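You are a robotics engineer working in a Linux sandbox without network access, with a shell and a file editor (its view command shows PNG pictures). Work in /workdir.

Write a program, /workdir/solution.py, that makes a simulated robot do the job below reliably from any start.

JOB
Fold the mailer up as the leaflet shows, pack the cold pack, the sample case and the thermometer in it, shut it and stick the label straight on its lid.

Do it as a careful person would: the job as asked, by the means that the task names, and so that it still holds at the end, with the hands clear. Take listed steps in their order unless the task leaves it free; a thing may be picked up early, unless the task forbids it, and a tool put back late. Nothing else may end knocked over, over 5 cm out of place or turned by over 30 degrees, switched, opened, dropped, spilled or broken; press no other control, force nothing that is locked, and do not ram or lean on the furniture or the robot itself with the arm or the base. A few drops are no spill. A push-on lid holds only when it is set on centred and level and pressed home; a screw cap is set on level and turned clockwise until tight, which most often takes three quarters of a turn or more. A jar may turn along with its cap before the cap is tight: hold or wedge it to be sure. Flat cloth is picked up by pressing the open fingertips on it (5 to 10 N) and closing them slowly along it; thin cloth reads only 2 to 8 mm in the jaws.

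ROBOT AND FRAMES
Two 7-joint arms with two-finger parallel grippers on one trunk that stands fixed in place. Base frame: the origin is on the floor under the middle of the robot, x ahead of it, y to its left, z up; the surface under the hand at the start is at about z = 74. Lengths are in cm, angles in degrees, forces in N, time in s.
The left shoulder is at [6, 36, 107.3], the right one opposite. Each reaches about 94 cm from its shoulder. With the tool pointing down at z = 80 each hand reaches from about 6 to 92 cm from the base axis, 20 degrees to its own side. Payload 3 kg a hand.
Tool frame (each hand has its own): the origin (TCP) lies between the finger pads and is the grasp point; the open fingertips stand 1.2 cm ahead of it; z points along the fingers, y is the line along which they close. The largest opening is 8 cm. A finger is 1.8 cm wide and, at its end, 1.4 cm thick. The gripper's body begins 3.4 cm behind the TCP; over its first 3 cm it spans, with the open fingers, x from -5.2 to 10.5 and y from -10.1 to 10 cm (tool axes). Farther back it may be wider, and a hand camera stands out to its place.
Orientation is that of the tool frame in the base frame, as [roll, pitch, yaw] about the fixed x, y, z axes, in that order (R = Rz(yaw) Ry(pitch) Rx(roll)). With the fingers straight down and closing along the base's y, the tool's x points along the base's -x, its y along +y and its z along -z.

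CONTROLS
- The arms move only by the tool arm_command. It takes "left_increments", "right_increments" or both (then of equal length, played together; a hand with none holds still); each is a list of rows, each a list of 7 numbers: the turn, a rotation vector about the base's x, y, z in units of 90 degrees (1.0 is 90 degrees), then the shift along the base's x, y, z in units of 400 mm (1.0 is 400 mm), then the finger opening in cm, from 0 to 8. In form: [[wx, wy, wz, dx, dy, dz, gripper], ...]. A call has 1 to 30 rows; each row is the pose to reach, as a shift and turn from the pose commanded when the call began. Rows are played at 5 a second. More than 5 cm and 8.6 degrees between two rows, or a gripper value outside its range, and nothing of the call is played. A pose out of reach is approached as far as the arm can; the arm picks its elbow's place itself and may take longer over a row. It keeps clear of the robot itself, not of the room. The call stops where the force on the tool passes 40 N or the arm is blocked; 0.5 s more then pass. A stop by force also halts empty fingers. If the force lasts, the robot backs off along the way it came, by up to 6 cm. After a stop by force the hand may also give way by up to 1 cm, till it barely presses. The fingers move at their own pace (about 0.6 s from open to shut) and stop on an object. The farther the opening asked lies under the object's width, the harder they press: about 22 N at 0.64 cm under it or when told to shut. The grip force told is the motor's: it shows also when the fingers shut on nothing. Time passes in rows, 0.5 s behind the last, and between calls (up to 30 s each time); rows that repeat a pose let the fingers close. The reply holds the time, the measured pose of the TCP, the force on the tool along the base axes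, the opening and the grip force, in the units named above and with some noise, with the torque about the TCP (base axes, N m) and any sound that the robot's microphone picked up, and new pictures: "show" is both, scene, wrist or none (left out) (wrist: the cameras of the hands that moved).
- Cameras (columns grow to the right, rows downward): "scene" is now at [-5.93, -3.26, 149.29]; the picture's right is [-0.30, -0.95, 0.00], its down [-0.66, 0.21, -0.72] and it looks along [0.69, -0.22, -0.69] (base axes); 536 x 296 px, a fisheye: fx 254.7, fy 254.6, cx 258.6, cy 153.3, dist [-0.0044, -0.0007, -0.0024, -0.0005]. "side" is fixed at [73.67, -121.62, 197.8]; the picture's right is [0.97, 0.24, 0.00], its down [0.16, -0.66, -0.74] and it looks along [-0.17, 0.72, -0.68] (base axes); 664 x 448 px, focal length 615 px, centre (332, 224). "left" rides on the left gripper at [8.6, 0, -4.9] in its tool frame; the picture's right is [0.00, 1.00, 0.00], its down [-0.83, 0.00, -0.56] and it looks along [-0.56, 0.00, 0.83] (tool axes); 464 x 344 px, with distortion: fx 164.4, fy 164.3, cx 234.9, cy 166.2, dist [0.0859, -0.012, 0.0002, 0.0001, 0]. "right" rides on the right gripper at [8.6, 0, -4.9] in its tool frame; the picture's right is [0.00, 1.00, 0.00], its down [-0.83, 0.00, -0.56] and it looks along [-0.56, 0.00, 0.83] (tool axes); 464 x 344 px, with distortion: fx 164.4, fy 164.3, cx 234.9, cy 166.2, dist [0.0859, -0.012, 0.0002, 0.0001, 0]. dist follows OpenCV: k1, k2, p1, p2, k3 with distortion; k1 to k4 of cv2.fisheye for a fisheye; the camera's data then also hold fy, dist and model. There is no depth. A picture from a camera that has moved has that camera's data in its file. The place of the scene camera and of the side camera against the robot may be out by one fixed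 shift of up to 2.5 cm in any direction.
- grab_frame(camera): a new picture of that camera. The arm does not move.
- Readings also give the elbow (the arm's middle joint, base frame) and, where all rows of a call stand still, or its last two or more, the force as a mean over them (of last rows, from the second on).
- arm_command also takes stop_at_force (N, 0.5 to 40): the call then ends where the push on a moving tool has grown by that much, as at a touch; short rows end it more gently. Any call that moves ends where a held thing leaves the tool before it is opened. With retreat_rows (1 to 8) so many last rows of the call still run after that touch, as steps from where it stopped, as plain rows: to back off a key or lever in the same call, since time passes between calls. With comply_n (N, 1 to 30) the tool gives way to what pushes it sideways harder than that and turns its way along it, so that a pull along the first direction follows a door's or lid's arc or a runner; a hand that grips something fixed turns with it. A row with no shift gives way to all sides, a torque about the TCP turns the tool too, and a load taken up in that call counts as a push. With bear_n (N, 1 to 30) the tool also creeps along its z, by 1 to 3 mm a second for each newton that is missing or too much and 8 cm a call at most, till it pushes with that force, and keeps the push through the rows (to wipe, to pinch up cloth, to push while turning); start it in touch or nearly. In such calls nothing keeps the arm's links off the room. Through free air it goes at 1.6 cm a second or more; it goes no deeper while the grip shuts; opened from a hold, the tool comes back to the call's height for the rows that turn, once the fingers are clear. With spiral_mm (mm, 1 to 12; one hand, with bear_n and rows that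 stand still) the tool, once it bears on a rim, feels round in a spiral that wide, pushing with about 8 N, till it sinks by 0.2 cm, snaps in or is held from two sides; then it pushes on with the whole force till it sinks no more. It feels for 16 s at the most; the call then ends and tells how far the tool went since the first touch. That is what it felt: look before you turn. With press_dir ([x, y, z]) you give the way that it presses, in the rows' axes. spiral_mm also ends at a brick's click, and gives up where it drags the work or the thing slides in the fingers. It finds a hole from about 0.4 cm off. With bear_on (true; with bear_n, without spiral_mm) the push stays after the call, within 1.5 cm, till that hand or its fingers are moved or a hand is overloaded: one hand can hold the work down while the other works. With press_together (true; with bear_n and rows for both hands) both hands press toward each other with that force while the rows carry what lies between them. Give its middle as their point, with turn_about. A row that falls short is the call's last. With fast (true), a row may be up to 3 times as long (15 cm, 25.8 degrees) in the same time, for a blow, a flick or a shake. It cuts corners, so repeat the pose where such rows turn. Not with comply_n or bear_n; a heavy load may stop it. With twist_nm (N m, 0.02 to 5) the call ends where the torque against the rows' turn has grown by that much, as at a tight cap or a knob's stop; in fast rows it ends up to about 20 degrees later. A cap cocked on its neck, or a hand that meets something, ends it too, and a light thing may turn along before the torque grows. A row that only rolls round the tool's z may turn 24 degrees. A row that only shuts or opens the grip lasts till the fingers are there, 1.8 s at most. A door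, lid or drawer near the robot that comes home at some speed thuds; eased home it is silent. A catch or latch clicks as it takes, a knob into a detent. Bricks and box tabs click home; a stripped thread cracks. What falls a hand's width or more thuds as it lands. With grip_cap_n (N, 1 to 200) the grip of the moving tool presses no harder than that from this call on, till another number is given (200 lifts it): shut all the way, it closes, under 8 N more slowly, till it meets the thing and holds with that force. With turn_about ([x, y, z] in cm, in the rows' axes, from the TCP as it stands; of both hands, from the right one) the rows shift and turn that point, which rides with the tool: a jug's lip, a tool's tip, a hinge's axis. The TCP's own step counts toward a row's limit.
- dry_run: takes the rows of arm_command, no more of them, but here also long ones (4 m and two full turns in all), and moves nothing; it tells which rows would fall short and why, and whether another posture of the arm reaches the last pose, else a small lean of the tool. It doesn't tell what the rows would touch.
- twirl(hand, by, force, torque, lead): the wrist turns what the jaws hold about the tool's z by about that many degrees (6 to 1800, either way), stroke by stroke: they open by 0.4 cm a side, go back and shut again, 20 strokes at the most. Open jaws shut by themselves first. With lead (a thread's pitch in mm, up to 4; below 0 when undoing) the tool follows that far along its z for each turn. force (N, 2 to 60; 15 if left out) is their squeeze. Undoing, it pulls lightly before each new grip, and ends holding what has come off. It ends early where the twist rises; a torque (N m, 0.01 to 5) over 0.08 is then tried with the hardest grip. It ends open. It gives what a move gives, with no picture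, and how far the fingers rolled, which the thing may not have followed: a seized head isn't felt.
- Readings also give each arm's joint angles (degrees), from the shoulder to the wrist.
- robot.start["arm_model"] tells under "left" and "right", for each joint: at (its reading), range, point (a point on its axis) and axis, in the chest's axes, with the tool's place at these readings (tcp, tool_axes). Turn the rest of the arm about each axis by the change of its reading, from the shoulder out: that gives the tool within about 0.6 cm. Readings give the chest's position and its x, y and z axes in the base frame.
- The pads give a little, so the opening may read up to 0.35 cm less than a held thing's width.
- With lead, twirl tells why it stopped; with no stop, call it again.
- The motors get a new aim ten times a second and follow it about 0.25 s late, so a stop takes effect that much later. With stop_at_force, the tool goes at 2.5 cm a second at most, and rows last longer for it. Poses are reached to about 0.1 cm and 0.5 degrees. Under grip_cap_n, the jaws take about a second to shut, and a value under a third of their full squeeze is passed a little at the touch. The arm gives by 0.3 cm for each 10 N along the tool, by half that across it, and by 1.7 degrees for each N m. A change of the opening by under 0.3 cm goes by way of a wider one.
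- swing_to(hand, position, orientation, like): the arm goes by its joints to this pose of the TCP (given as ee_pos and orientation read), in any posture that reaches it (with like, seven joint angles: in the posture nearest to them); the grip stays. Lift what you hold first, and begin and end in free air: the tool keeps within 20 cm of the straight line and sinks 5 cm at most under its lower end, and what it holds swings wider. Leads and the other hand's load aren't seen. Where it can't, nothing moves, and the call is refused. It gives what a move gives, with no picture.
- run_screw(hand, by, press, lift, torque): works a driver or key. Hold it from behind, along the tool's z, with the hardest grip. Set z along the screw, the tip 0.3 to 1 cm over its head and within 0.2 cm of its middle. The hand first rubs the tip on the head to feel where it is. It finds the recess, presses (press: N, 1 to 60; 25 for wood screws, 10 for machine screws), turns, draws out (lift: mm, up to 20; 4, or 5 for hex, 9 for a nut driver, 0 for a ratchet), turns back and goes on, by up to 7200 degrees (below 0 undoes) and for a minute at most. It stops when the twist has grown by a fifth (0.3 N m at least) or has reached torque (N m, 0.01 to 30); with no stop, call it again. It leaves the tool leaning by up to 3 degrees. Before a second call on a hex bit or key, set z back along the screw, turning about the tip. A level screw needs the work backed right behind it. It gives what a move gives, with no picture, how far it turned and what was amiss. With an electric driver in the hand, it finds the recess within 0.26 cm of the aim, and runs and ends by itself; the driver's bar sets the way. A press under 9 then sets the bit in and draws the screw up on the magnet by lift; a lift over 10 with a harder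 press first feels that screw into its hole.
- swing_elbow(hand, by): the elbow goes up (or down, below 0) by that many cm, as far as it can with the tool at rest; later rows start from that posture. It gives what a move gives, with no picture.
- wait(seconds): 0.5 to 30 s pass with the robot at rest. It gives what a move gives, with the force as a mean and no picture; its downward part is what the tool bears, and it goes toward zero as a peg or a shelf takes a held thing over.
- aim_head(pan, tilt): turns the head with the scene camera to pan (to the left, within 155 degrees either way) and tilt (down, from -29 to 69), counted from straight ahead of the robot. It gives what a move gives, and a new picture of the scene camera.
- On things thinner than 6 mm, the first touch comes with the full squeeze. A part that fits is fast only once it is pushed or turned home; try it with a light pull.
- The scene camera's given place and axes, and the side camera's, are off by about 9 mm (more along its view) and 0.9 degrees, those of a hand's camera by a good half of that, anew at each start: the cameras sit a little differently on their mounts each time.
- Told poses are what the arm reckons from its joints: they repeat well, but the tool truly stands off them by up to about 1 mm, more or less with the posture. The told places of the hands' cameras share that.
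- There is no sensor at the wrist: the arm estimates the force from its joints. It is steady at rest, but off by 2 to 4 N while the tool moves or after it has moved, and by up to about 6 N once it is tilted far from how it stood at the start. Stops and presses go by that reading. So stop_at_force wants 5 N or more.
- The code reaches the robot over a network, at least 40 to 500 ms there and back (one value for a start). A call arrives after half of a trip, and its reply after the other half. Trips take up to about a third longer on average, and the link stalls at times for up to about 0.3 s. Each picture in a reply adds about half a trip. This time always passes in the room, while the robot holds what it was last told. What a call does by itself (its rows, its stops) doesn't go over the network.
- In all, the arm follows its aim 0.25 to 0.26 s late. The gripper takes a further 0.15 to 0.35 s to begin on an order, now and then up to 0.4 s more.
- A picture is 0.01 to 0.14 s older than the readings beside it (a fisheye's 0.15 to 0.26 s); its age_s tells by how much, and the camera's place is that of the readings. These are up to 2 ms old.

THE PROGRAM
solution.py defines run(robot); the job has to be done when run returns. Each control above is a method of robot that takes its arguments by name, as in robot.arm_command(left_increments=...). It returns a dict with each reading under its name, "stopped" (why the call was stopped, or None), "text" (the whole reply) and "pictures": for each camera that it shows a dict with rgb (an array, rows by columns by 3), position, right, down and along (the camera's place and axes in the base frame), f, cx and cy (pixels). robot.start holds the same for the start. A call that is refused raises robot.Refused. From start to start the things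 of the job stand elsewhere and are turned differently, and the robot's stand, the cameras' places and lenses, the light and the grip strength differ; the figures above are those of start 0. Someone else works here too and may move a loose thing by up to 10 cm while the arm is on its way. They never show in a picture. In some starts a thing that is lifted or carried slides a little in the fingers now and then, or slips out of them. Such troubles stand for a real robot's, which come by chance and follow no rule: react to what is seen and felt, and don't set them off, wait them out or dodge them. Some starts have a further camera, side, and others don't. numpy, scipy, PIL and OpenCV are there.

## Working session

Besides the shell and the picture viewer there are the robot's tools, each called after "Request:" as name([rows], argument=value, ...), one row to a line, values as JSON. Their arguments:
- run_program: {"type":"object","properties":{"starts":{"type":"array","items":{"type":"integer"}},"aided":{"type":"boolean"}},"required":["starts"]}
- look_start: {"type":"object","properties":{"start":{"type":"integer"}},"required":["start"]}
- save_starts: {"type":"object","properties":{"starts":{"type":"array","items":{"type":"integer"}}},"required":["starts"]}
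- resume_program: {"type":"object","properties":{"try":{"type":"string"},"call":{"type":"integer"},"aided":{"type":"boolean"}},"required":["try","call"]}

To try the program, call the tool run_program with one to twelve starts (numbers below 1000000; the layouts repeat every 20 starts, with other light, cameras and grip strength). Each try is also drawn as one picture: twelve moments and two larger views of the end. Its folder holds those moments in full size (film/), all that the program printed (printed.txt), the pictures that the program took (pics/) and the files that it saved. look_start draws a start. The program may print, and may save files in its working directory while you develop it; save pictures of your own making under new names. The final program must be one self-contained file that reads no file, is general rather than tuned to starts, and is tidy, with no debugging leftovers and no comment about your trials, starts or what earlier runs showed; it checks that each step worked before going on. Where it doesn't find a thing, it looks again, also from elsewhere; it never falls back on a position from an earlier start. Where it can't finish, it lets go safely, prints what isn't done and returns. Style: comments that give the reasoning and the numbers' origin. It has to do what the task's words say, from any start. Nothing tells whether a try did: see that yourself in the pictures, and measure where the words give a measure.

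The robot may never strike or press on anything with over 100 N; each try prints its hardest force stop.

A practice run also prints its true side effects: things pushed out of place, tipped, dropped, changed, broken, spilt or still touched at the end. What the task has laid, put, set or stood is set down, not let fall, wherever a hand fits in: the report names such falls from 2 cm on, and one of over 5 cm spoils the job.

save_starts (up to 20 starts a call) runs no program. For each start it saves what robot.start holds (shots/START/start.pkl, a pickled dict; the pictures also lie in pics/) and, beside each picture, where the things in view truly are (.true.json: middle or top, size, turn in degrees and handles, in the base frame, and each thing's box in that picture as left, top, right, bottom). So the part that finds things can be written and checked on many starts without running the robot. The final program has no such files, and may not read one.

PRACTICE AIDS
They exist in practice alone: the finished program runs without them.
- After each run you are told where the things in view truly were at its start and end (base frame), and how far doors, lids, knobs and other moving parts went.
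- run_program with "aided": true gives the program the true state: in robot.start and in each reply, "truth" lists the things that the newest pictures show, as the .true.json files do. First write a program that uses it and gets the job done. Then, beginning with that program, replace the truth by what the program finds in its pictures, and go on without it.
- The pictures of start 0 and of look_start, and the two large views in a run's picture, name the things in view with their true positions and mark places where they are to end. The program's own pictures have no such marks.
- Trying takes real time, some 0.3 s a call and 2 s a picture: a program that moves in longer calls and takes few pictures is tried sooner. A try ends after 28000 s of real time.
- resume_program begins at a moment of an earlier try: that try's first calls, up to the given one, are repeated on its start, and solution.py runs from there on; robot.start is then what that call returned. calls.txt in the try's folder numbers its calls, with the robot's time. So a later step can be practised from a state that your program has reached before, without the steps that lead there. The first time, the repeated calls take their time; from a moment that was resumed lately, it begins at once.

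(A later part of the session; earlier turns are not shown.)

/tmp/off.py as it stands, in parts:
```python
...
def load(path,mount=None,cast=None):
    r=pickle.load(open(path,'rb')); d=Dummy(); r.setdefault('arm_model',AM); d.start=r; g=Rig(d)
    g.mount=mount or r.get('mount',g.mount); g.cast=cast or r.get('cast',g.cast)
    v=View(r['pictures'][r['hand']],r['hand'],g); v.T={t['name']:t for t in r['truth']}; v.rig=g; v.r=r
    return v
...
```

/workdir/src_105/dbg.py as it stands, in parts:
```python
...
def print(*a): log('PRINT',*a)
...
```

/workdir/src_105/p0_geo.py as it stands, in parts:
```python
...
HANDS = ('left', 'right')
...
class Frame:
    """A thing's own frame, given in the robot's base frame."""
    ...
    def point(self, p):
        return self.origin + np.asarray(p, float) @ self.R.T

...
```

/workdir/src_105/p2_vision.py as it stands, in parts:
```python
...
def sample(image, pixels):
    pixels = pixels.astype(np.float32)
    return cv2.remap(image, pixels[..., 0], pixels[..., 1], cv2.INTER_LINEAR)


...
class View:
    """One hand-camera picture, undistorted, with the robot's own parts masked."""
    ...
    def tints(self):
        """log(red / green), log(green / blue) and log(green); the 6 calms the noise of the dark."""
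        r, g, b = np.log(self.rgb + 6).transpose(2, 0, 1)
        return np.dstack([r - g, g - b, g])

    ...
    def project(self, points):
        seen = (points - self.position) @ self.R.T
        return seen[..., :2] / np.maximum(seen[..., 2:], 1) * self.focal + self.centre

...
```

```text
truly, at the start (base frame, cm): mailer middle [51.7, -2.6, 74.1], turned -85.0 degrees; cold pack middle [73.6, 22.5, 74.9], turned -68.0 degrees; mailer inside top [52.1, -2.6, 74.3], turned -85.0 degrees; sample case middle [61.6, 32.2, 75.0], turned -71.0 degrees; thermometer middle [43.3, 40.1, 74.8], turned -149.0 degrees; label middle [49.9, -40.9, 81.5], turned -92.0 degrees; mailer right back ear middle [62.2, -14.6, 74.1], turned to 0.0 degrees (shut 90.0, open 0.0); mailer right lid wing middle [71.7, -12.5, 74.1], turned to 0.0 degrees (shut 90.0, open 0.0); mailer right outer wall middle [52.9, -16.1, 74.1], turned to 0.0 degrees (shut 90.0, open 0.0); mailer right wall top middle [53.2, -19.6, 74.1], turned to 0.0 degrees (shut 90.0, open 0.0); mailer left inner wall middle [49.9, 17.7, 74.1], turned to 0.0 degrees (shut 90.0, open 0.0); mailer right inner wall middle [53.5, -23.0, 74.1], turned to 0.0 degrees (shut 90.0, open 0.0); mailer back wall middle [61.2, -1.8, 74.1], turned to -0.0 degrees (shut 90.0, open 0.0); mailer lid middle [70.6, -1.0, 74.1], turned to 0.0 degrees (shut 90.0, open 0.0); mailer left wall top middle [50.2, 14.3, 74.1], turned to 0.0 degrees (shut 90.0, open 0.0); mailer left back ear middle [60.0, 11.0, 74.1], turned to 0.0 degrees (shut 90.0, open 0.0)
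truly, at the end (base frame, cm): mailer middle [47.8, -3.1, 74.1], turned -90.0 degrees; cold pack middle [47.8, -7.9, 75.2], turned -89.0 degrees; mailer inside top [48.2, -3.1, 74.3], turned -90.0 degrees; sample case middle [48.0, 1.7, 75.3], turned -90.0 degrees; thermometer middle [48.2, -3.0, 75.1], turned -89.0 degrees; label middle [47.4, -4.7, 80.4], turned -89.0 degrees; label feeder middle [53.5, -41.1, 77.7], turned -92.0 degrees; mailer right wall top middle [47.8, -13.1, 80.5], turned to 89.9 degrees (shut 90.0, open 0.0); mailer right outer wall middle [47.8, -13.5, 77.3], turned to 89.5 degrees (shut 90.0, open 0.0); mailer right lid wing middle [48.0, -12.3, 77.9], turned to 89.7 degrees (shut 90.0, open 0.0); mailer right front ear middle [44.0, -13.1, 77.4], turned to 89.5 degrees (shut 90.0, open 0.0); mailer right inner wall middle [47.8, -12.7, 77.3], turned to 89.4 degrees (shut 90.0, open 0.0); mailer right back ear middle [51.4, -13.1, 77.2], turned to 89.6 degrees (shut 90.0, open 0.0); mailer left wall top middle [47.8, 6.9, 80.5], turned to 85.9 degrees (shut 90.0, open 0.0); mailer left outer wall middle [47.8, 7.2, 77.3], turned to 89.6 degrees (shut 90.0, open 0.0); mailer left front ear middle [44.0, 6.9, 77.4], turned to 89.5 degrees (shut 90.0, open 0.0)
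truly, parts that move: mailer right back ear turns from 90 (shut) to 0 (open) degrees: 0 at the start, 0 to 164 on the way, 89.6 at the end; mailer right lid wing turns from 90 (shut) to 0 (open) degrees: 0 at the start, 0 to 172 on the way, 89.7 at the end; mailer right outer wall turns from 90 (shut) to 0 (open) degrees: 0 at the start, -0.7 to 90.4 on the way, 89.5 at the end; mailer right wall top turns from 90 (shut) to 0 (open) degrees: 0 at the start, 0 to 98.6 on the way, 89.9 at the end; mailer left inner wall turns from 90 (shut) to 0 (open) degrees: 0 at the start, 0 to 111.2 on the way, 93.4 at the end; mailer right inner wall turns from 90 (shut) to 0 (open) degrees: 0 at the start, 0 to 110.2 on the way, 89.4 at the end; mailer back wall turns from 90 (shut) to 0 (open) degrees: -0 at the start, -0 to 135.9 on the way, 89.4 at the end; mailer lid turns from 90 (shut) to 0 (open) degrees: 0 at the start, -1.3 to 92.7 on the way, 92.7 at the end

start 170: the program ran to its end; ended at 1181 s after 623 calls; force stops 0; side effects: none; picture: runs/105_start170/film.png
truly, at the start (base frame, cm): mailer middle [38.2, -2.8, 74.1], turned -74.0 degrees; cold pack middle [55.1, 36.8, 74.9], turned 100.0 degrees; mailer inside top [38.6, -2.7, 74.3], turned -74.0 degrees; sample case middle [37.5, 39.7, 75.0], turned 101.0 degrees; thermometer middle [56.4, 26.3, 74.8], turned -95.0 degrees; label middle [48.1, -34.9, 81.5], turned -103.0 degrees; mailer right back ear middle [50.8, -12.6, 74.1], turned to 0.0 degrees (shut 90.0, open 0.0); mailer right lid wing middle [59.7, -8.7, 74.1], turned to 0.0 degrees (shut 90.0, open 0.0); mailer right outer wall middle [41.9, -15.8, 74.1], turned to 0.0 degrees (shut 90.0, open 0.0); mailer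 right wall top middle [42.9, -19.1, 74.1], turned to 0.0 degrees (shut 90.0, open 0.0); mailer right inner wall middle [43.8, -22.4, 74.1], turned to 0.0 degrees (shut 90.0, open 0.0); mailer back wall middle [47.4, -0.2, 74.1], turned to -0.0 degrees (shut 90.0, open 0.0); mailer lid middle [56.4, 2.4, 74.1], turned to -0.0 degrees (shut 90.0, open 0.0); label feeder middle [51.6, -35.7, 77.7], turned -103.0 degrees; mailer right front ear middle [32.7, -17.7, 74.1], turned to -0.0 degrees (shut 90.0, open 0.0); mailer left lid wing middle [53.4, 13.5, 74.1], turned to 0.0 degrees (shut 90.0, open 0.0)
truly, at the end (base frame, cm): mailer middle [47.9, -3.2, 74.1], turned -91.0 degrees; cold pack middle [48.3, -8.1, 75.2], turned 89.0 degrees; mailer inside top [48.3, -3.2, 74.3], turned -91.0 degrees; sample case middle [48.7, 1.5, 75.3], turned -91.0 degrees; thermometer middle [48.7, -3.3, 75.1], turned 88.0 degrees; label middle [47.9, -4.8, 80.4], turned -91.0 degrees; label feeder middle [51.6, -35.7, 77.7], turned -103.0 degrees; mailer right wall top middle [47.8, -13.2, 80.5], turned to 89.2 degrees (shut 90.0, open 0.0); mailer right outer wall middle [47.8, -13.5, 77.3], turned to 89.5 degrees (shut 90.0, open 0.0); mailer right lid wing middle [48.0, -12.3, 77.9], turned to 90.4 degrees (shut 90.0, open 0.0); mailer right front ear middle [44.0, -13.1, 77.4], turned to 89.6 degrees (shut 90.0, open 0.0); mailer right inner wall middle [47.8, -12.8, 77.4], turned to 90.1 degrees (shut 90.0, open 0.0); mailer right back ear middle [51.4, -13.2, 77.2], turned to 89.6 degrees (shut 90.0, open 0.0); mailer left wall top middle [48.1, 6.9, 80.5], turned to 85.5 degrees (shut 90.0, open 0.0); mailer left outer wall middle [48.1, 7.2, 77.3], turned to 89.6 degrees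 (shut 90.0, open 0.0); mailer left front ear middle [44.3, 6.9, 77.4], turned to 89.5 degrees (shut 90.0, open 0.0)
truly, parts that move: mailer right back ear turns from 90 (shut) to 0 (open) degrees: 0 at the start, 0 to 164 on the way, 89.6 at the end; mailer right lid wing turns from 90 (shut) to 0 (open) degrees: 0 at the start, 0 to 172 on the way, 90.4 at the end; mailer right outer wall turns from 90 (shut) to 0 (open) degrees: 0 at the start, -0.9 to 90.7 on the way, 89.5 at the end; mailer right wall top turns from 90 (shut) to 0 (open) degrees: 0 at the start, -0.1 to 98.9 on the way, 89.2 at the end; mailer right inner wall turns from 90 (shut) to 0 (open) degrees: 0 at the start, 0 to 110.2 on the way, 90.1 at the end; mailer back wall turns from 90 (shut) to 0 (open) degrees: -0 at the start, -0 to 136.2 on the way, 89.1 at the end; mailer lid turns from 90 (shut) to 0 (open) degrees: -0 at the start, -1.5 to 93 on the way, 93 at the end; mailer right front ear turns from 90 (shut) to 0 (open) degrees: -0 at the start, -0 to 172 on the way, 89.6 at the end

start 171: the program ran to its end; ended at 1144 s after 587 calls; force stops 1, the hardest at 41 N; side effects: none; picture: runs/105_start171/film.png
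truly, at the start (base frame, cm): mailer middle [38.5, 5.9, 74.1], turned -60.0 degrees; cold pack middle [44.0, 33.1, 74.9], turned 166.0 degrees; mailer inside top [38.8, 6.1, 74.3], turned -60.0 degrees; sample case middle [34.6, 38.7, 75.0], turned -167.0 degrees; thermometer middle [25.6, 40.4, 74.8], turned -44.0 degrees; label middle [31.8, -35.0, 81.5], turned -129.0 degrees; mailer leaflet middle [79.6, 0.0, 87.3], turned -90.0 degrees; mailer right lid wing middle [60.7, 5.4, 74.1], turned to 0.0 degrees (shut 90.0, open 0.0); mailer left lid wing middle [49.3, 25.4, 74.1], turned to 0.0 degrees (shut 90.0, open 0.0); mailer right back ear middle [53.0, -0.6, 74.1], turned to 0.0 degrees (shut 90.0, open 0.0); mailer left back ear middle [40.3, 21.8, 74.1], turned to 0.0 degrees (shut 90.0, open 0.0); mailer right inner wall middle [48.6, -11.8, 74.1], turned to 0.0 degrees (shut 90.0, open 0.0); mailer right wall top middle [46.9, -8.8, 74.1], turned to 0.0 degrees (shut 90.0, open 0.0); mailer lid middle [54.9, 15.3, 74.1], turned to -0.0 degrees (shut 90.0, open 0.0); mailer tuck flap middle [62.7, 19.8, 74.1], turned to -0.0 degrees (shut 90.0, open 0.0); mailer right outer wall middle [45.2, -5.8, 74.1], turned to 0.0 degrees (shut 90.0, open 0.0)
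truly, at the end (base frame, cm): mailer middle [47.8, -3.1, 74.1], turned -90.0 degrees; cold pack middle [47.9, -7.9, 75.2], turned -89.0 degrees; sample case middle [48.1, 1.5, 75.3], turned 90.0 degrees; thermometer middle [47.9, -3.2, 75.1], turned -90.0 degrees; label middle [47.8, -4.6, 80.4], turned -90.0 degrees; mailer right wall top middle [47.8, -13.1, 80.5], turned to 90.0 degrees (shut 90.0, open 0.0); label feeder middle [34.6, -37.2, 77.7], turned -129.0 degrees; mailer right outer wall middle [47.8, -13.5, 77.3], turned to 89.5 degrees (shut 90.0, open 0.0); mailer right lid wing middle [48.1, -12.4, 77.9], turned to 89.1 degrees (shut 90.0, open 0.0); mailer right front ear middle [44.0, -13.1, 77.4], turned to 89.5 degrees (shut 90.0, open 0.0); mailer right inner wall middle [47.8, -12.8, 77.3], turned to 89.3 degrees (shut 90.0, open 0.0); mailer left wall top middle [47.8, 6.9, 80.5], turned to 86.1 degrees (shut 90.0, open 0.0); mailer left outer wall middle [47.8, 7.2, 77.3], turned to 89.5 degrees (shut 90.0, open 0.0); mailer left front ear middle [44.0, 6.9, 77.4], turned to 89.5 degrees (shut 90.0, open 0.0); mailer left lid wing middle [48.1, 6.1, 77.9], turned to 89.8 degrees (shut 90.0, open 0.0); mailer left inner wall middle [47.8, 6.5, 77.4], turned to 93.2 degrees (shut 90.0, open 0.0)
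truly, parts that move: mailer right lid wing turns from 90 (shut) to 0 (open) degrees: 0 at the start, 0 to 165.5 on the way, 89.1 at the end; mailer left lid wing turns from 90 (shut) to 0 (open) degrees: 0 at the start, -0.6 to 165.2 on the way, 89.8 at the end; mailer right back ear turns from 90 (shut) to 0 (open) degrees: 0 at the start, 0 to 163.9 on the way, 89.5 at the end; mailer left back ear turns from 90 (shut) to 0 (open) degrees: 0 at the start, 0 to 169.3 on the way, 89.5 at the end; mailer right inner wall turns from 90 (shut) to 0 (open) degrees: 0 at the start, 0 to 109.5 on the way, 89.3 at the end; mailer right wall top turns from 90 (shut) to 0 (open) degrees: 0 at the start, 0 to 98.2 on the way, 90 at the end; mailer lid turns from 90 (shut) to 0 (open) degrees: -0 at the start, -1.5 to 93.7 on the way, 93.7 at the end; mailer tuck flap turns from 90 (shut) to 0 (open) degrees: -0 at the start, -0 to 107.9 on the way, 85.5 at the end

start 174: the program ran to its end; ended at 1415 s after 661 calls; force stops 0; side effects: none; picture: runs/105_start174/film.png
truly, at the start (base frame, cm): mailer middle [47.9, 1.3, 74.1], turned -91.0 degrees; cold pack middle [53.4, 35.4, 74.9], turned -168.0 degrees; mailer inside top [48.3, 1.3, 74.3], turned -91.0 degrees; sample case middle [60.3, 22.5, 75.0], turned -105.0 degrees; thermometer middle [62.5, 43.3, 74.8], turned 110.0 degrees; label middle [47.3, -37.3, 81.5], turned -74.0 degrees; mailer right wall top middle [47.4, -15.7, 74.1], turned to 0.0 degrees (shut 90.0, open 0.0); mailer right inner wall middle [47.4, -19.1, 74.1], turned to 0.0 degrees (shut 90.0, open 0.0); mailer right back ear middle [57.0, -11.8, 74.1], turned to 0.0 degrees (shut 90.0, open 0.0); mailer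 right outer wall middle [47.5, -12.2, 74.1], turned to 0.0 degrees (shut 90.0, open 0.0); mailer right lid wing middle [66.7, -10.8, 74.1], turned to 0.0 degrees (shut 90.0, open 0.0); label feeder middle [50.7, -36.3, 77.7], turned -74.0 degrees; mailer right front ear middle [38.1, -11.3, 74.1], turned to -0.0 degrees (shut 90.0, open 0.0); mailer back wall middle [57.4, 1.0, 74.1], turned to -0.0 degrees (shut 90.0, open 0.0); mailer left inner wall middle [48.4, 21.7, 74.1], turned to 0.0 degrees (shut 90.0, open 0.0); mailer lid middle [66.8, 0.8, 74.1], turned to -0.0 degrees (shut 90.0, open 0.0)
truly, at the end (base frame, cm): mailer middle [47.6, -3.2, 74.1], turned -89.0 degrees; cold pack middle [47.6, -8.0, 75.2], turned -88.0 degrees; mailer inside top [48.0, -3.2, 74.3], turned -89.0 degrees; sample case middle [48.0, 1.5, 75.3], turned 91.0 degrees; thermometer middle [47.7, -3.2, 75.1], turned 92.0 degrees; label middle [47.3, -4.7, 80.4], turned -89.0 degrees; label feeder middle [50.8, -36.3, 77.7], turned -74.0 degrees; mailer right wall top middle [47.8, -13.2, 80.5], turned to 88.3 degrees (shut 90.0, open 0.0); mailer right outer wall middle [47.8, -13.6, 77.3], turned to 89.5 degrees (shut 90.0, open 0.0); mailer right front ear middle [44.0, -13.3, 77.4], turned to 89.6 degrees (shut 90.0, open 0.0); mailer right lid wing middle [48.0, -12.3, 77.9], turned to 91.5 degrees (shut 90.0, open 0.0); mailer right inner wall middle [47.8, -12.8, 77.4], turned to 91.0 degrees (shut 90.0, open 0.0); mailer right back ear middle [51.4, -13.2, 77.2], turned to 89.6 degrees (shut 90.0, open 0.0); mailer left wall top middle [47.5, 6.8, 80.5], turned to 84.5 degrees (shut 90.0, open 0.0); mailer left outer wall middle [47.5, 7.1, 77.3], turned to 89.6 degrees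 (shut 90.0, open 0.0); mailer left front ear middle [43.6, 6.7, 77.4], turned to 89.5 degrees (shut 90.0, open 0.0)
truly, parts that move: mailer right wall top turns from 90 (shut) to 0 (open) degrees: 0 at the start, 0 to 98.1 on the way, 88.3 at the end; mailer right inner wall turns from 90 (shut) to 0 (open) degrees: 0 at the start, -0.1 to 114.5 on the way, 91 at the end; mailer right back ear turns from 90 (shut) to 0 (open) degrees: 0 at the start, 0 to 163.8 on the way, 89.6 at the end; mailer right outer wall turns from 90 (shut) to 0 (open) degrees: 0 at the start, -1 to 90.7 on the way, 89.5 at the end; mailer right lid wing turns from 90 (shut) to 0 (open) degrees: 0 at the start, 0 to 166.6 on the way, 91.5 at the end; mailer right front ear turns from 90 (shut) to 0 (open) degrees: -0 at the start, -0 to 172 on the way, 89.6 at the end; mailer back wall turns from 90 (shut) to 0 (open) degrees: -0 at the start, -0 to 135.9 on the way, 88.9 at the end; mailer left inner wall turns from 90 (shut) to 0 (open) degrees: 0 at the start, 0 to 111.7 on the way, 94.8 at the end
A try to pack the sample case failed: the sample case is not in the box.
A try to pack the sample case failed: the sample case is not in sight.
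A try to pack the sample case failed: the sample case is not in sight.
The sample case has left the fingers early, and lies in the box.

start 176: the program ran to its end; ended at 1289 s after 653 calls; force stops 1, the hardest at 40 N; side effects: none; picture: runs/105_start176/film.png
truly, at the start (base frame, cm): mailer middle [37.5, -0.7, 74.1], turned -99.0 degrees; cold pack middle [47.4, 38.6, 74.9], turned 95.0 degrees; mailer inside top [37.9, -0.8, 74.3], turned -99.0 degrees; sample case middle [30.0, 33.9, 75.0], turned 149.0 degrees; thermometer middle [27.8, 22.0, 74.8], turned 90.0 degrees; label middle [32.4, -32.3, 81.5], turned -129.0 degrees; mailer right lid wing middle [54.6, -15.1, 74.1], turned to 0.0 degrees (shut 90.0, open 0.0); mailer lid middle [56.3, -3.6, 74.1], turned to -0.0 degrees (shut 90.0, open 0.0); mailer tuck flap middle [65.2, -5.0, 74.1], turned to -0.0 degrees (shut 90.0, open 0.0); mailer right back ear middle [44.9, -14.9, 74.1], turned to 0.0 degrees (shut 90.0, open 0.0); mailer back wall middle [47.0, -2.2, 74.1], turned to -0.0 degrees (shut 90.0, open 0.0); mailer leaflet middle [79.7, -0.3, 87.3], turned -91.0 degrees; mailer left lid wing middle [58.2, 7.8, 74.1], turned to 0.0 degrees (shut 90.0, open 0.0); mailer right outer wall middle [35.5, -14.0, 74.1], turned to 0.0 degrees (shut 90.0, open 0.0); mailer left inner wall middle [40.7, 19.5, 74.1], turned to 0.0 degrees (shut 90.0, open 0.0); mailer right wall top middle [34.9, -17.5, 74.1], turned to 0.0 degrees (shut 90.0, open 0.0)
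truly, at the end (base frame, cm): mailer middle [47.4, -3.5, 74.1], turned -88.0 degrees; cold pack middle [47.6, -8.4, 75.2], turned -88.0 degrees; mailer inside top [47.8, -3.5, 74.3], turned -88.0 degrees; sample case middle [47.6, 1.0, 75.3], turned 92.0 degrees; thermometer middle [48.1, -3.8, 75.1], turned -89.0 degrees; label middle [47.2, -5.1, 80.4], turned -88.0 degrees; label feeder middle [35.1, -34.6, 77.7], turned -129.0 degrees; mailer right wall top middle [47.7, -13.6, 80.5], turned to 86.1 degrees (shut 90.0, open 0.0); mailer right outer wall middle [47.7, -13.9, 77.3], turned to 89.5 degrees (shut 90.0, open 0.0); mailer right front ear middle [43.8, -13.7, 77.4], turned to 89.6 degrees (shut 90.0, open 0.0); mailer right lid wing middle [48.0, -12.7, 77.9], turned to 90.3 degrees (shut 90.0, open 0.0); mailer right inner wall middle [47.6, -13.2, 77.4], turned to 93.2 degrees (shut 90.0, open 0.0); mailer right back ear middle [51.3, -13.5, 77.3], turned to 89.5 degrees (shut 90.0, open 0.0); mailer left wall top middle [47.1, 6.5, 80.5], turned to 84.2 degrees (shut 90.0, open 0.0); mailer left outer wall middle [47.1, 6.8, 77.3], turned to 89.6 degrees (shut 90.0, open 0.0); mailer lid middle [47.7, -3.5, 80.2], turned to 94.0 degrees (shut 90.0, open 0.0)
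truly, parts that move: mailer right lid wing turns from 90 (shut) to 0 (open) degrees: 0 at the start, 0 to 169.6 on the way, 90.3 at the end; mailer lid turns from 90 (shut) to 0 (open) degrees: -0 at the start, -2.2 to 94 on the way, 94 at the end; mailer tuck flap turns from 90 (shut) to 0 (open) degrees: -0 at the start, -0 to 106.6 on the way, 85.2 at the end; mailer right back ear turns from 90 (shut) to 0 (open) degrees: 0 at the start, 0 to 163.8 on the way, 89.5 at the end; mailer back wall turns from 90 (shut) to 0 (open) degrees: -0 at the start, -0 to 136.1 on the way, 88.1 at the end; mailer left lid wing turns from 90 (shut) to 0 (open) degrees: 0 at the start, 0 to 168.5 on the way, 89.7 at the end; mailer right outer wall turns from 90 (shut) to 0 (open) degrees: 0 at the start, -0.7 to 90.7 on the way, 89.5 at the end; mailer left inner wall turns from 90 (shut) to 0 (open) degrees: 0 at the start, 0 to 112 on the way, 95.1 at the end
A try to pack the cold pack failed: the cold pack is not in the fingers.

start 179: the program ran to its end; ended at 1229 s after 625 calls; force stops 0; side effects: none; picture: runs/105_start179/film.png
truly, at the start (base frame, cm): mailer middle [49.8, 7.0, 74.1], turned -84.0 degrees; cold pack middle [70.9, 37.6, 74.9], turned -28.0 degrees; mailer inside top [50.2, 7.0, 74.3], turned -84.0 degrees; sample case middle [59.8, 30.5, 75.0], turned 37.0 degrees; thermometer middle [44.7, 43.9, 74.8], turned -53.0 degrees; label middle [62.3, -24.2, 81.5], turned -95.0 degrees; mailer right back ear middle [60.5, -4.9, 74.1], turned to 0.0 degrees (shut 90.0, open 0.0); mailer right lid wing middle [69.9, -2.7, 74.1], turned to 0.0 degrees (shut 90.0, open 0.0); mailer back wall middle [59.3, 7.9, 74.1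], turned to -0.0 degrees (shut 90.0, open 0.0); mailer right outer wall middle [51.1, -6.5, 74.1], turned to 0.0 degrees (shut 90.0, open 0.0); mailer right wall top middle [51.5, -9.9, 74.1], turned to 0.0 degrees (shut 90.0, open 0.0); mailer lid middle [68.7, 8.8, 74.1], turned to -0.0 degrees (shut 90.0, open 0.0); mailer right inner wall middle [51.8, -13.4, 74.1], turned to 0.0 degrees (shut 90.0, open 0.0); label feeder middle [65.9, -24.5, 77.7], turned -95.0 degrees; mailer tuck flap middle [77.7, 9.7, 74.1], turned to -0.0 degrees (shut 90.0, open 0.0); mailer left inner wall middle [47.8, 27.3, 74.1], turned to 0.0 degrees (shut 90.0, open 0.0)
truly, at the end (base frame, cm): mailer middle [47.7, -2.2, 74.1], turned -90.0 degrees; mailer inside top [48.1, -2.2, 74.3], turned -90.0 degrees; sample case middle [48.1, 2.4, 75.3], turned 91.0 degrees; thermometer middle [48.1, -2.4, 75.1], turned -90.0 degrees; label middle [47.5, -3.8, 80.4], turned -89.0 degrees; mailer right wall top middle [47.8, -12.3, 80.5], turned to 89.8 degrees (shut 90.0, open 0.0); mailer right outer wall middle [47.8, -12.6, 77.3], turned to 89.5 degrees (shut 90.0, open 0.0); mailer right lid wing middle [48.0, -11.5, 77.9], turned to 89.1 degrees (shut 90.0, open 0.0); mailer right front ear middle [44.0, -12.3, 77.4], turned to 89.5 degrees (shut 90.0, open 0.0); mailer right inner wall middle [47.8, -11.9, 77.4], turned to 89.5 degrees (shut 90.0, open 0.0); mailer right back ear middle [51.4, -12.2, 77.2], turned to 89.6 degrees (shut 90.0, open 0.0); mailer left wall top middle [47.7, 7.8, 80.5], turned to 86.2 degrees (shut 90.0, open 0.0); label feeder middle [65.9, -24.5, 77.7], turned -95.0 degrees; mailer left outer wall middle [47.7, 8.1, 77.3], turned to 89.6 degrees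 (shut 90.0, open 0.0); mailer left front ear middle [43.9, 7.8, 77.4], turned to 89.5 degrees (shut 90.0, open 0.0); mailer left lid wing middle [47.9, 7.0, 77.9], turned to 89.1 degrees (shut 90.0, open 0.0)
truly, parts that move: mailer right back ear turns from 90 (shut) to 0 (open) degrees: 0 at the start, 0 to 162.6 on the way, 89.6 at the end; mailer right lid wing turns from 90 (shut) to 0 (open) degrees: 0 at the start, 0 to 164.8 on the way, 89.1 at the end; mailer back wall turns from 90 (shut) to 0 (open) degrees: -0 at the start, -0 to 136.2 on the way, 89.3 at the end; mailer right outer wall turns from 90 (shut) to 0 (open) degrees: 0 at the start, -2.4 to 90.5 on the way, 89.5 at the end; mailer right wall top turns from 90 (shut) to 0 (open) degrees: 0 at the start, -0.2 to 98.9 on the way, 89.8 at the end; mailer lid turns from 90 (shut) to 0 (open) degrees: -0 at the start, -1.4 to 92.8 on the way, 92.8 at the end; mailer right inner wall turns from 90 (shut) to 0 (open) degrees: 0 at the start, -0.1 to 108.2 on the way, 89.5 at the end; mailer tuck flap turns from 90 (shut) to 0 (open) degrees: -0 at the start, -0 to 105.3 on the way, 86.4 at the end
```

```bash
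cd /workdir && python3 dev/ends.py 105; cat dev/ends.py; sed -n 172,216p src/p7_pack.py; ls runs/105_start174/pics | grep png | tr '\n' ' '; echo;  ls runs/105_start179/pics | grep png | tr '\n' ' '
```

```text
import sys,glob,json,cv2,numpy as np
tiles=[]
for d in sorted(glob.glob(f'/workdir/runs/{sys.argv[1]}_*')):
    fs=sorted(glob.glob(d+'/pics/*_left.png'),key=lambda f:int(f.split('/')[-1].split('_')[0]))
    def cam(f):
        j=json.load(open(f[:-4]+'.json')); return np.array(j['position']),np.array(j['along'])
    ins=[f for f in fs if abs(cam(f)[0][2]-109.3)<1.6 and abs(cam(f)[0][1]+2)<8 and abs(cam(f)[1][0]-.21)<.04 and abs(cam(f)[1][1])<.1]
    row=[]
    for f,w in ((ins[-1] if ins else fs[0],75),(fs[-1],90)):
        im=cv2.imread(f); h,W=im.shape[:2]; w=int(w*W/464); c=im[max(0,h//2-int(w*.8)):h//2+int(w*.7),W//2-w:W//2+w]
        row.append(cv2.resize(np.clip(c*(130/c.mean()),0,255).astype('u1'),(220,165),interpolation=cv2.INTER_CUBIC))
    t=np.hstack(row); cv2.putText(t,d.split('start')[-1],(3,16),0,.55,(0,0,255),2); tiles.append(t)
tiles+=[tiles[0]*0]*(-len(tiles)%3)
cv2.imwrite('/workdir/pics/m.png',np.vstack([np.hstack(tiles[i:i+3]) for i in range(0,len(tiles),3)]))
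                self.leave_table(12)
        self.rig.home('left')

    def look_inside(self):
        """The tints at each square centimetre inside the box, always seen from the same place."""
        view = self.rig.look_at('left', self.box.point([0, 0, 2]), self.box.yaw - 90, 22, 34)
        spots = np.dstack(np.meshgrid(np.arange(-8.5, 9), np.arange(-5., 6), 2))
        return sample(view.tints(), view.project(self.box.point(spots)))

    def in_box(self, name, width):
        """Whether the inside has changed over much of an item's area; glare spoils its own colour."""
        now = self.look_inside()
        changed = np.linalg.norm((now - self.inside) * [1, 1, 0.4], axis=-1) > 0.25
        if changed.sum() < 0.5 * width * ITEMS[name][1]:
            return False
        self.inside = now
        return True

    def pack(self, name):
        """Sets an item down in the box, with the right camera watching where the box stands."""
        rig, (_, u, lean, z) = self.rig, STOWAGE[name]
        self.watch('right')
        if self.inside is None:
            self.inside = self.look_inside()
        if name not in self.items and self.in_box(name, ITEMS[name][0]):
            print(f'The {name} has left the fingers early, and lies in the box.')
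            return
        self.find_item(name)
        self.pick(name)
        del self.items[name]
        R = axes(-90, 180, lean)
        self.leave_table(12)
        for spot in ([-28, -4, 12], [u, -1, 10]):   # it turns at the first, clear of the lid's wing
            self.feel_item(name)
            box = self.approach('left', lambda box: box.pose(spot, R))
        width = self.feel_item(name)
        rig.move('left', box.pose([u, 0.4, 9], R), box.pose([u, 0.4, z + 2.4], R), step=1.5)
        rig.touch('left', 2.4, 8)
        self.release(0.55)   # just enough: the side wall is right behind the finger
        rig.draw_back('left', 9)
        rig.move('left', box.pose([-8, -6, 22], axes(-90), 8))
        if not self.in_box(name, width):
            raise Failed(f'the {name} is not in the box')

    def take_side(self, hand):
000_left.png 000_right.png 000_scene.png 000_side.png 007_right.png 010_right.png 012_right.png 015_right.png 021_left.png 023_left.png 026_left.png 028_left.png 034_left.png 036_right.png 046_left.png 066_left.png 068_left.png 120_left.png 125_left.png 127_left.png 142_left.png 175_left.png 186_left.png 189_left.png 195_left.png 221_left.png 222_left.png 233_left.png 251_right.png 267_right.png 275_right.png 287_left.png 315_left.png 319_right.png 321_right.png 333_right.png 371_right.png 372_right.png 382_right.png 383_right.png 416_right.png 428_right.png 433_right.png 436_left.png 439_left.png 442_left.png 448_right.png 450_right.png 451_right.png 453_right.png 462_left.png 463_right.png 465_left.png 468_left.png 474_right.png 476_right.png 477_right.png 479_right.png 488_left.png 494_right.png 496_left.png 498_left.png 500_left.png 502_left.png 504_left.png 507_left.png 514_right.png 516_left.png 518_left.png 520_left.png 522_left.png 524_left.png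 526_left.png 534_right.png 536_left.png 537_right.png 539_left.png 542_left.png 553_left.png 559_right.png 562_right.png 563_right.png 565_right.png 573_left.png 575_left.png 576_right.png 578_right.png 582_right.png 592_right.png 593_right.png 604_right.png 609_right.png 612_left.png 614_left.png 619_left.png 628_left.png 629_left.png 634_left.png 637_right.png 639_right.png 657_left.png 658_left.png 662_right.png 672_left.png 692_left.png 694_left.png 718_left.png 720_left.png 
000_left.png 000_right.png 000_scene.png 000_side.png 007_right.png 010_right.png 012_right.png 015_right.png 020_left.png 023_left.png 025_left.png 028_left.png 033_left.png 036_right.png 045_left.png 067_left.png 069_left.png 125_left.png 129_left.png 132_left.png 153_left.png 189_left.png 205_left.png 207_left.png 214_left.png 236_left.png 237_left.png 248_left.png 266_right.png 281_right.png 288_right.png 300_left.png 328_left.png 331_right.png 333_right.png 345_right.png 372_right.png 373_right.png 382_right.png 383_right.png 410_right.png 417_right.png 422_right.png 425_left.png 428_left.png 431_left.png 435_left.png 448_left.png 454_right.png 456_right.png 457_right.png 459_right.png 467_left.png 468_right.png 471_left.png 474_left.png 480_right.png 482_right.png 483_right.png 485_right.png 493_left.png 494_right.png 497_left.png 500_left.png 511_left.png 517_right.png 519_right.png 520_right.png 522_right.png 531_left.png 533_left.png 534_right.png 536_right.png 540_right.png 550_right.png 551_right.png 564_right.png 569_right.png 572_left.png 574_left.png 578_left.png 588_left.png 589_left.png 594_left.png 597_right.png 599_right.png 617_left.png 618_left.png 622_right.png 632_left.png 652_left.png 654_left.png 678_left.png 680_left.png 
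```

View /workdir/pics/m.png

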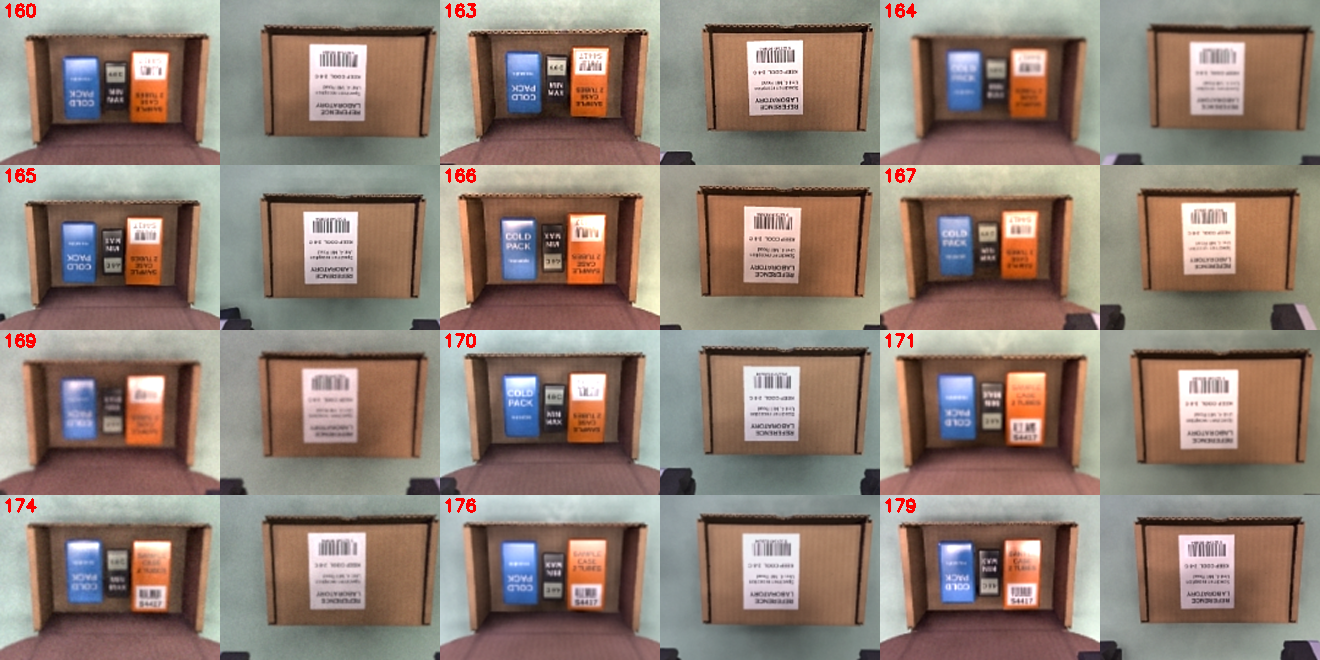

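```bash
cd /workdir && sed -n 26,80p src/p2_vision.py; sed -n 351,370p src/p3_rig.py; sed -n 1,22p src/p7_pack.py; cat runs/105_start174/pics/488_left.json | tr -d ' \n' | cut -c1-500; cd dev; cat > t.py <<'E'
from off import *
import json
def pic(f):
    j=json.load(open(f[:-4]+'.json')); j['rgb']=cv2.imread(f)[:,:,::-1].copy(); return j
base=load(glob.glob('/workdir/runs/101_start145/k020.pkl')[0]).rig
base.mount={h:np.zeros(6) for h in HANDS}
data={}
for d in sorted(glob.glob('/workdir/runs/105_*')+glob.glob('/workdir/runs/097_*')+glob.glob('/workdir/runs/091_*')+glob.glob('/workdir/runs/09[25]_*')):
    fs=sorted(glob.glob(d+'/pics/*_left.png'),key=lambda f:int(f.split('/')[-1].split('_')[0])); seq=[]
    for f in fs:
        j=json.load(open(f[:-4]+'.json')); p,a=np.array(j['position']),np.array(j['along'])
        if abs(p[2]-109.3)<1.6 and abs(p[1]+2)<8 and abs(a[0]-.21)<.04 and abs(a[1])<.1:
            c=p+a*(76-p[2])/a[2]; box=Frame(c[0],c[1],np.degrees(np.arctan2(a[1],a[0]))-90)
            v=View(pic(f),'left',base)
            spots=np.dstack(np.meshgrid(np.arange(-8.5,9),np.arange(-5.,6),2))
            seq.append(sample(v.tints(),v.project(box.point(spots))))
    data[d.split('/')[-1]]=seq
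    print(d[-12:],[int((np.linalg.norm((b-a)*[1,1,.4],axis=-1)>.25).sum()) for a,b in zip(seq,seq[1:])],end='; ')
pickle.dump(data,open('/tmp/ins.pkl','wb'))
E
time python3 t.py
```

```text
    """One hand-camera picture, undistorted, with the robot's own parts masked."""

    def __init__(self, picture, hand, rig):
        self.hand = hand
        self.focal = np.array([picture['f'], picture.get('fy', picture['f'])])
        self.centre = np.array([picture['cx'], picture['cy']])
        self.told = (np.array([picture[k] for k in ('right', 'down', 'along')]),
                     np.array(picture['position'], float))
        self.set_mount(rig.mount[hand])
        matrix = np.vstack([np.c_[np.diag(self.focal), self.centre], Z])
        rgb = cv2.undistort(np.asarray(picture['rgb'], np.float32), matrix,
                            np.array(picture.get('dist', [0] * 5), float))
        self.rgb = cv2.GaussianBlur(rgb, (0, 0), 0.9)
        self.size = rgb.shape[:2]
        hidden = fill(self.size, self.pixels([p for p in rig.shape() if self.depth(p).min() > 1]))
        hidden |= rgb.max(2) == 0
        hidden[[0, -1]] = hidden[:, [0, -1]] = 1
        self.clear = 1 - cv2.dilate(hidden, np.ones((11, 11))).astype(np.float32)
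        self.set_cast(rig.cast[hand])

    def set_mount(self, mount):
        """Corrects the told camera by a shift and a turn in its own axes."""
        R, position = self.told
        self.R = Rotation.from_rotvec(mount[3:], degrees=True).as_matrix() @ R
        self.position = position + mount[:3] @ R

    def tints(self):
        """log(red / green), log(green / blue) and log(green); the 6 calms the noise of the dark."""
        r, g, b = np.log(self.rgb + 6).transpose(2, 0, 1)
        return np.dstack([r - g, g - b, g])

    def set_cast(self, cast):
        """Rates each pixel (0 to 1) for each material, by its tints against the table top's.

        Measured that way, whatever the light and camera: card (0.33, 0.15), white paper
        (0.17, -0.15 to 0), the cold pack (-0.33, -0.47) and the sample case (0.72, 0.7).
        """
        red, warm, light = (self.tints() - cast).astype(np.float32).transpose(2, 0, 1)
        orange = ramp(red, 0.48, 0.58) * ramp(warm, 0.2, 0.35)
        card = ramp(red, 0.1, 0.24) * ramp(red + 0.5 * warm, 0.14, 0.27) * (1 - orange)
        blue = ramp(red, -0.08, -0.2) * ramp(warm, -0.15, -0.3)
        grey = ramp(red, 0.05, 0.12) * ramp(warm, 0.12, 0.05) * (1 - card)
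        dark = ramp(light, -0.7, -1.0) * (1 - card) * (1 - orange) * (1 - blue)
        burnt = ramp(self.rgb.min(2), 232, 244) * ramp(light, 0.1, 0.2)   # overexposed white has no tint
        table = ramp(red, 0.12, 0.05) * (1 - blue) * (1 - dark) * (1 - burnt)
        # The items are printed on and shiny, so their outlines are told by what they are not.
        item = cv2.morphologyEx(1 - table, cv2.MORPH_CLOSE, np.ones((3, 3)))
        item *= 1 - cv2.dilate(cv2.erode(card, np.ones((7, 7))), np.ones((11, 11)))
        plain = item * (1 - blue) * (1 - orange)
        self.rating = {'card': card, 'table': table, 'item': item, 'cold pack': blue + 0.4 * plain - orange,
                       'sample case': orange + 0.4 * plain - blue, 'feeder': ramp(light, -0.3, -0.6),
                       'thermometer': plain * ramp(light, 0.4, -0.3) - blue - orange,
                       'paper': np.maximum(grey * ramp(light, -0.35, -0.05), burnt)}
        self.votes = {name: ((2 * rating - 1) * self.clear)[::2, ::2] for name, rating in self.rating.items()}

    def look(self, hand):
        self.reading = {**self.reading, **self.robot.grab_frame(camera=hand)}
        return View(self.reading['pictures'][hand], hand, self)

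    def look_at(self, hand, target, azimuth, pitch, distance):
        """Takes a picture of a point. The camera looks straight down at a pitch of 34 degrees."""
        R = axes(azimuth, azimuth + 180, pitch)
        camera = target - distance * R @ CAMERA_ALONG
        tip = camera - R @ (CAMERA_AT - TIP * Z)
        # With the wrist under 38 cm from the shoulder, the elbow would swing back toward the wall.
        ahead, aside, _ = tip - 22 * R[:, 2] - self.arms[hand].shoulder
        tip[0] += max(0, np.sqrt(max(0, 38 ** 2 - aside ** 2)) - ahead)
        pose = Pose(tip, R, 8)   # open fingers hide least
        if np.linalg.norm(turn_between(self.aim[hand].R, R)) > 75 or abs(self.joints(hand)[2]) > 15:
            self.swing(hand, pose)
        if self.distance({hand: pose}) > 1:
            self.travel(hand, pose)
        if self.opening(hand) < 7.5:
            self.grip(hand, 8)
        return self.look(hand)


# ------------------------------------------------------------------ packing, shutting, labelling

# Per item: the fingertips' height over its foot when it is gripped; in the box its u, the hand's
# lean (which lifts the hand's body over the nearer side wall) and the fingertips' height.
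STOWAGE = {'cold pack': (0.45, 4.6, 11, 1.9), 'sample case': (0.45, -4.6, -11, 1.9),
           'thermometer': (0.55, 0, 0, 2.55)}
HAND_RADIUS = 11.5   # out to the camera's corner
# Hands that lean away from the wall, from the robot and from the box. The last three keep the
# wrist off the left shoulder in the table's near corner; past 50 degrees, the body would lie on an item.
LEANS = [axes(*angles) for angles in ((90, -70, 30), (-90, -55, 30), (0, 0, 30), (-90, 90, 30), (90, 90, 30),
                                      (140, -40, 42), (120, -60, 48), (110, -70, 49))]


class Packer(Folder):
    """Packs the box and shuts it."""

    def __init__(self, rig):
        super().__init__(rig)
        self.picked_at = None   # where the left hand took up the item that it carries
        self.inside = None      # what the box looked like inside before that item
{"position":[40.38,-3.3,109.31],"right":[-0.0085,1.0,-0.0012],"down":[0.9779,0.0086,0.209],"along":[0.209,0.0006,-0.9779],"f":164.4,"cx":234.9,"cy":166.2,"fy":164.3,"dist":[0.0859,-0.012,0.0002,0.0001,0],"model":"radial","age_s":0.102}
091_start100 [0, 45, 54, 18]; 091_start103 [54, 47, 33]; 091_start104 [54, 47, 22]; 091_start106 [53, 47, 19]; 091_start107 [45, 62, 27]; 091_start109 [47, 52, 18]; 091_start110 [0, 59, 55, 26]; 091_start111 [55, 52, 14]; 091_start112 [49, 50, 29]; 091_start114 [0, 59, 38, 22]; 091_start116 [59, 44, 24]; 091_start119 [0, 50, 32, 18]; 092_start101 [49, 44, 18]; 092_start102 [46, 48, 17]; 092_start104 [48, 48, 20]; 092_start105 []; 092_start107 [0, 49]; 092_start108 [47, 0, 48, 19]; 092_start109 [45, 52, 17]; 092_start110 [55, 59, 22]; 095_start105 []; 095_start107 [47, 62, 24]; 095_start120 [57, 42, 20]; 095_start121 [52, 40, 17]; 095_start124 [53, 27, 15]; 095_start126 [54, 52, 22]; 095_start128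 [58, 3, 48, 12]; 095_start132 []; 095_start136 [49, 52, 21]; 095_start138 [45, 54, 17]; 097_start140 [47, 69, 20]; 097_start141 [57, 58, 13]; 097_start142 [57, 51, 20]; 097_start145 []; 097_start147 [56, 63, 23]; 097_start148 [52, 52, 23]; 097_start152 [52, 55, 24]; 097_start153 [56, 54, 24]; 097_start155 [53, 33, 20]; 097_start156 [58, 33, 25]; 097_start157 [54, 48, 14]; 097_start158 [57, 0, 53, 24]; 105_start160 [54, 65, 20]; 105_start163 [50, 48, 23]; 105_start164 [53, 53, 16]; 105_start165 [45, 49, 20]; 105_start166 [57, 52, 25]; 105_start167 [45, 44, 17]; 105_start169 [54, 47, 20]; 105_start170 [50, 56, 17]; 105_start171 [59, 50, 22]; 105_start174 [54, 36, 0, 3, 7, 29]; 105_start176 [57, 55, 20]; 105_start179 [49, 36, 18]; 
real	0m9.864s
user	0m7.841s
sys	0m0.579s
```

```bash
cd /workdir/dev; cat > t1.py <<'E'
import pickle,numpy as np,cv2
data=pickle.load(open('/tmp/ins.pkl','rb'))
P={0:[],1:[],2:[],'no':[]}
for d,seq in data.items():
    k=0
    for a,b in zip(seq,seq[1:]):
        n=(np.linalg.norm((b-a)*[1,1,.4],axis=-1)>.25).sum()
        if n<9: P['no'].append((d,a,b))
        else: P[k].append((d,a,b)); k+=1
for w in (.4,.7):
  for th in (.25,.2,.17,.14):
    def cnt(a,b):
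        e=b-a; e=e-np.median(e,(0,1))*[0,0,1]
        return int((np.linalg.norm(e*[1,1,w],axis=-1)>th).sum())
    print(w,th,*[sorted(cnt(a,b) for d,a,b in P[k])[:4] for k in range(3)],'no',sorted(cnt(a,b) for d,a,b in P['no']))
print([np.round(np.median(b-a,(0,1)),2).tolist() for d,a,b in P['no']])
s=data['105_start174']
print([int((np.linalg.norm((b-s[1])*[1,1,.4],axis=-1)>.25).sum()) for b in s[2:]])
for row in np.linalg.norm((s[2]-s[1])*[1,1,.4],axis=-1): print(*[f'{x*100:2.0f}' for x in row])
E
python3 t1.py; python3 - <<'E'
import cv2,numpy as np
ims=[cv2.imread(f'/workdir/runs/105_start174/pics/{k}_left.png') for k in (462,488,496,516,536)]
cv2.imwrite('/workdir/pics/m.png',np.hstack([cv2.resize(i[110:230,160:310],None,fx=1.7,fy=1.7,interpolation=cv2.INTER_CUBIC) for i in ims]))
E
for k in 462 488 496 516 536; do tr -d ' \n' < /workdir/runs/105_start174/pics/${k}_left.json | cut -c1-65; done
```

```text
0.4 0.25 [45, 45, 45, 45] [30, 33, 34, 34] [13, 13, 14, 15] no [0, 0, 0, 0, 0, 0, 0, 0, 2, 3, 7]
0.4 0.2 [45, 46, 46, 48] [41, 45, 46, 50] [15, 20, 20, 21] no [0, 0, 0, 0, 0, 0, 1, 2, 4, 12, 20]
0.4 0.17 [46, 47, 47, 52] [47, 50, 54, 54] [21, 23, 23, 24] no [0, 0, 0, 0, 0, 0, 4, 5, 10, 14, 22]
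0.4 0.14 [49, 52, 54, 54] [53, 56, 58, 58] [25, 25, 28, 29] no [0, 0, 0, 0, 0, 1, 11, 13, 13, 26, 30]
0.7 0.25 [46, 47, 47, 48] [42, 48, 49, 50] [16, 18, 19, 20] no [0, 0, 0, 0, 0, 0, 0, 1, 5, 9, 9]
0.7 0.2 [47, 53, 53, 54] [55, 57, 57, 59] [25, 25, 25, 25] no [0, 0, 0, 0, 0, 1, 4, 5, 9, 20, 21]
0.7 0.17 [52, 54, 55, 55] [62, 62, 63, 64] [28, 29, 30, 30] no [0, 0, 0, 0, 1, 2, 7, 8, 12, 26, 26]
0.7 0.14 [57, 57, 59, 60] [69, 70, 70, 70] [32, 32, 35, 37] no [0, 0, 0, 0, 3, 3, 12, 21, 22, 32, 33]
[[-0.0, 0.0, 0.05000000074505806], [-0.0, -0.0, 0.10000000149011612], [-0.0, -0.0, 0.07000000029802322], [0.0, 0.0, -0.14000000059604645], [0.0, 0.0, -0.019999999552965164], [-0.0, 0.0, -0.009999999776482582], [-0.0, -0.0, 0.07999999821186066], [0.0, -0.0, -0.029999999329447746], [0.0, 0.0, -0.029999999329447746], [0.0, -0.0, 0.09000000357627869], [0.0, 0.0, -0.019999999552965164]]
[36, 39, 35, 38, 64]
 7 11 20 20 23 24 14  6  5  5  4 23 18 20 21 22  2  6
 8 24 40 38 32 28 14  9  4  4  8  3  4  4  4  9  2  3
12 16 25 21 18 18 27 10  5  5 10  1  8  7  5  5  5  4
12 17 17 16 17 23 37 11  6  5 11  6  9  5  6  6  3  4
11 22 19 17 24 34 41  9  5  6 10  4  4  5  5  5  5  4
11 31 30 34 41 52 47 12  5  5  7  4 15 12 13  5  7  5
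11 39 43 49 55 71 50 10  6  3 12 14  6  6  4  5  2  5
12 15 29 29 26 26 42 10  3  6 16 11 17  8  8  6  3  4
10 14 35 28 30 35 36 10  6  5 15  2  4  3  5 12  3  1
11 13 33 33 32 32 36 11  6  7 16 22 18 20 21  8  2  2
 5 22 17 15 13 18 38  8  5  5  2  3  4  6  4  2  2  5
{"position":[40.4,-3.25,109.19],"right":[-0.0105,0.9999,-0.0002],
{"position":[40.38,-3.3,109.31],"right":[-0.0085,1.0,-0.0012],"do
{"position":[40.41,-3.27,109.25],"right":[-0.0068,1.0,0.0014],"do
{"position":[40.37,-3.12,109.33],"right":[-0.0082,1.0,0.0028],"do
{"position":[40.57,-3.11,109.3],"right":[-0.0034,1.0,-0.0014],"do
```

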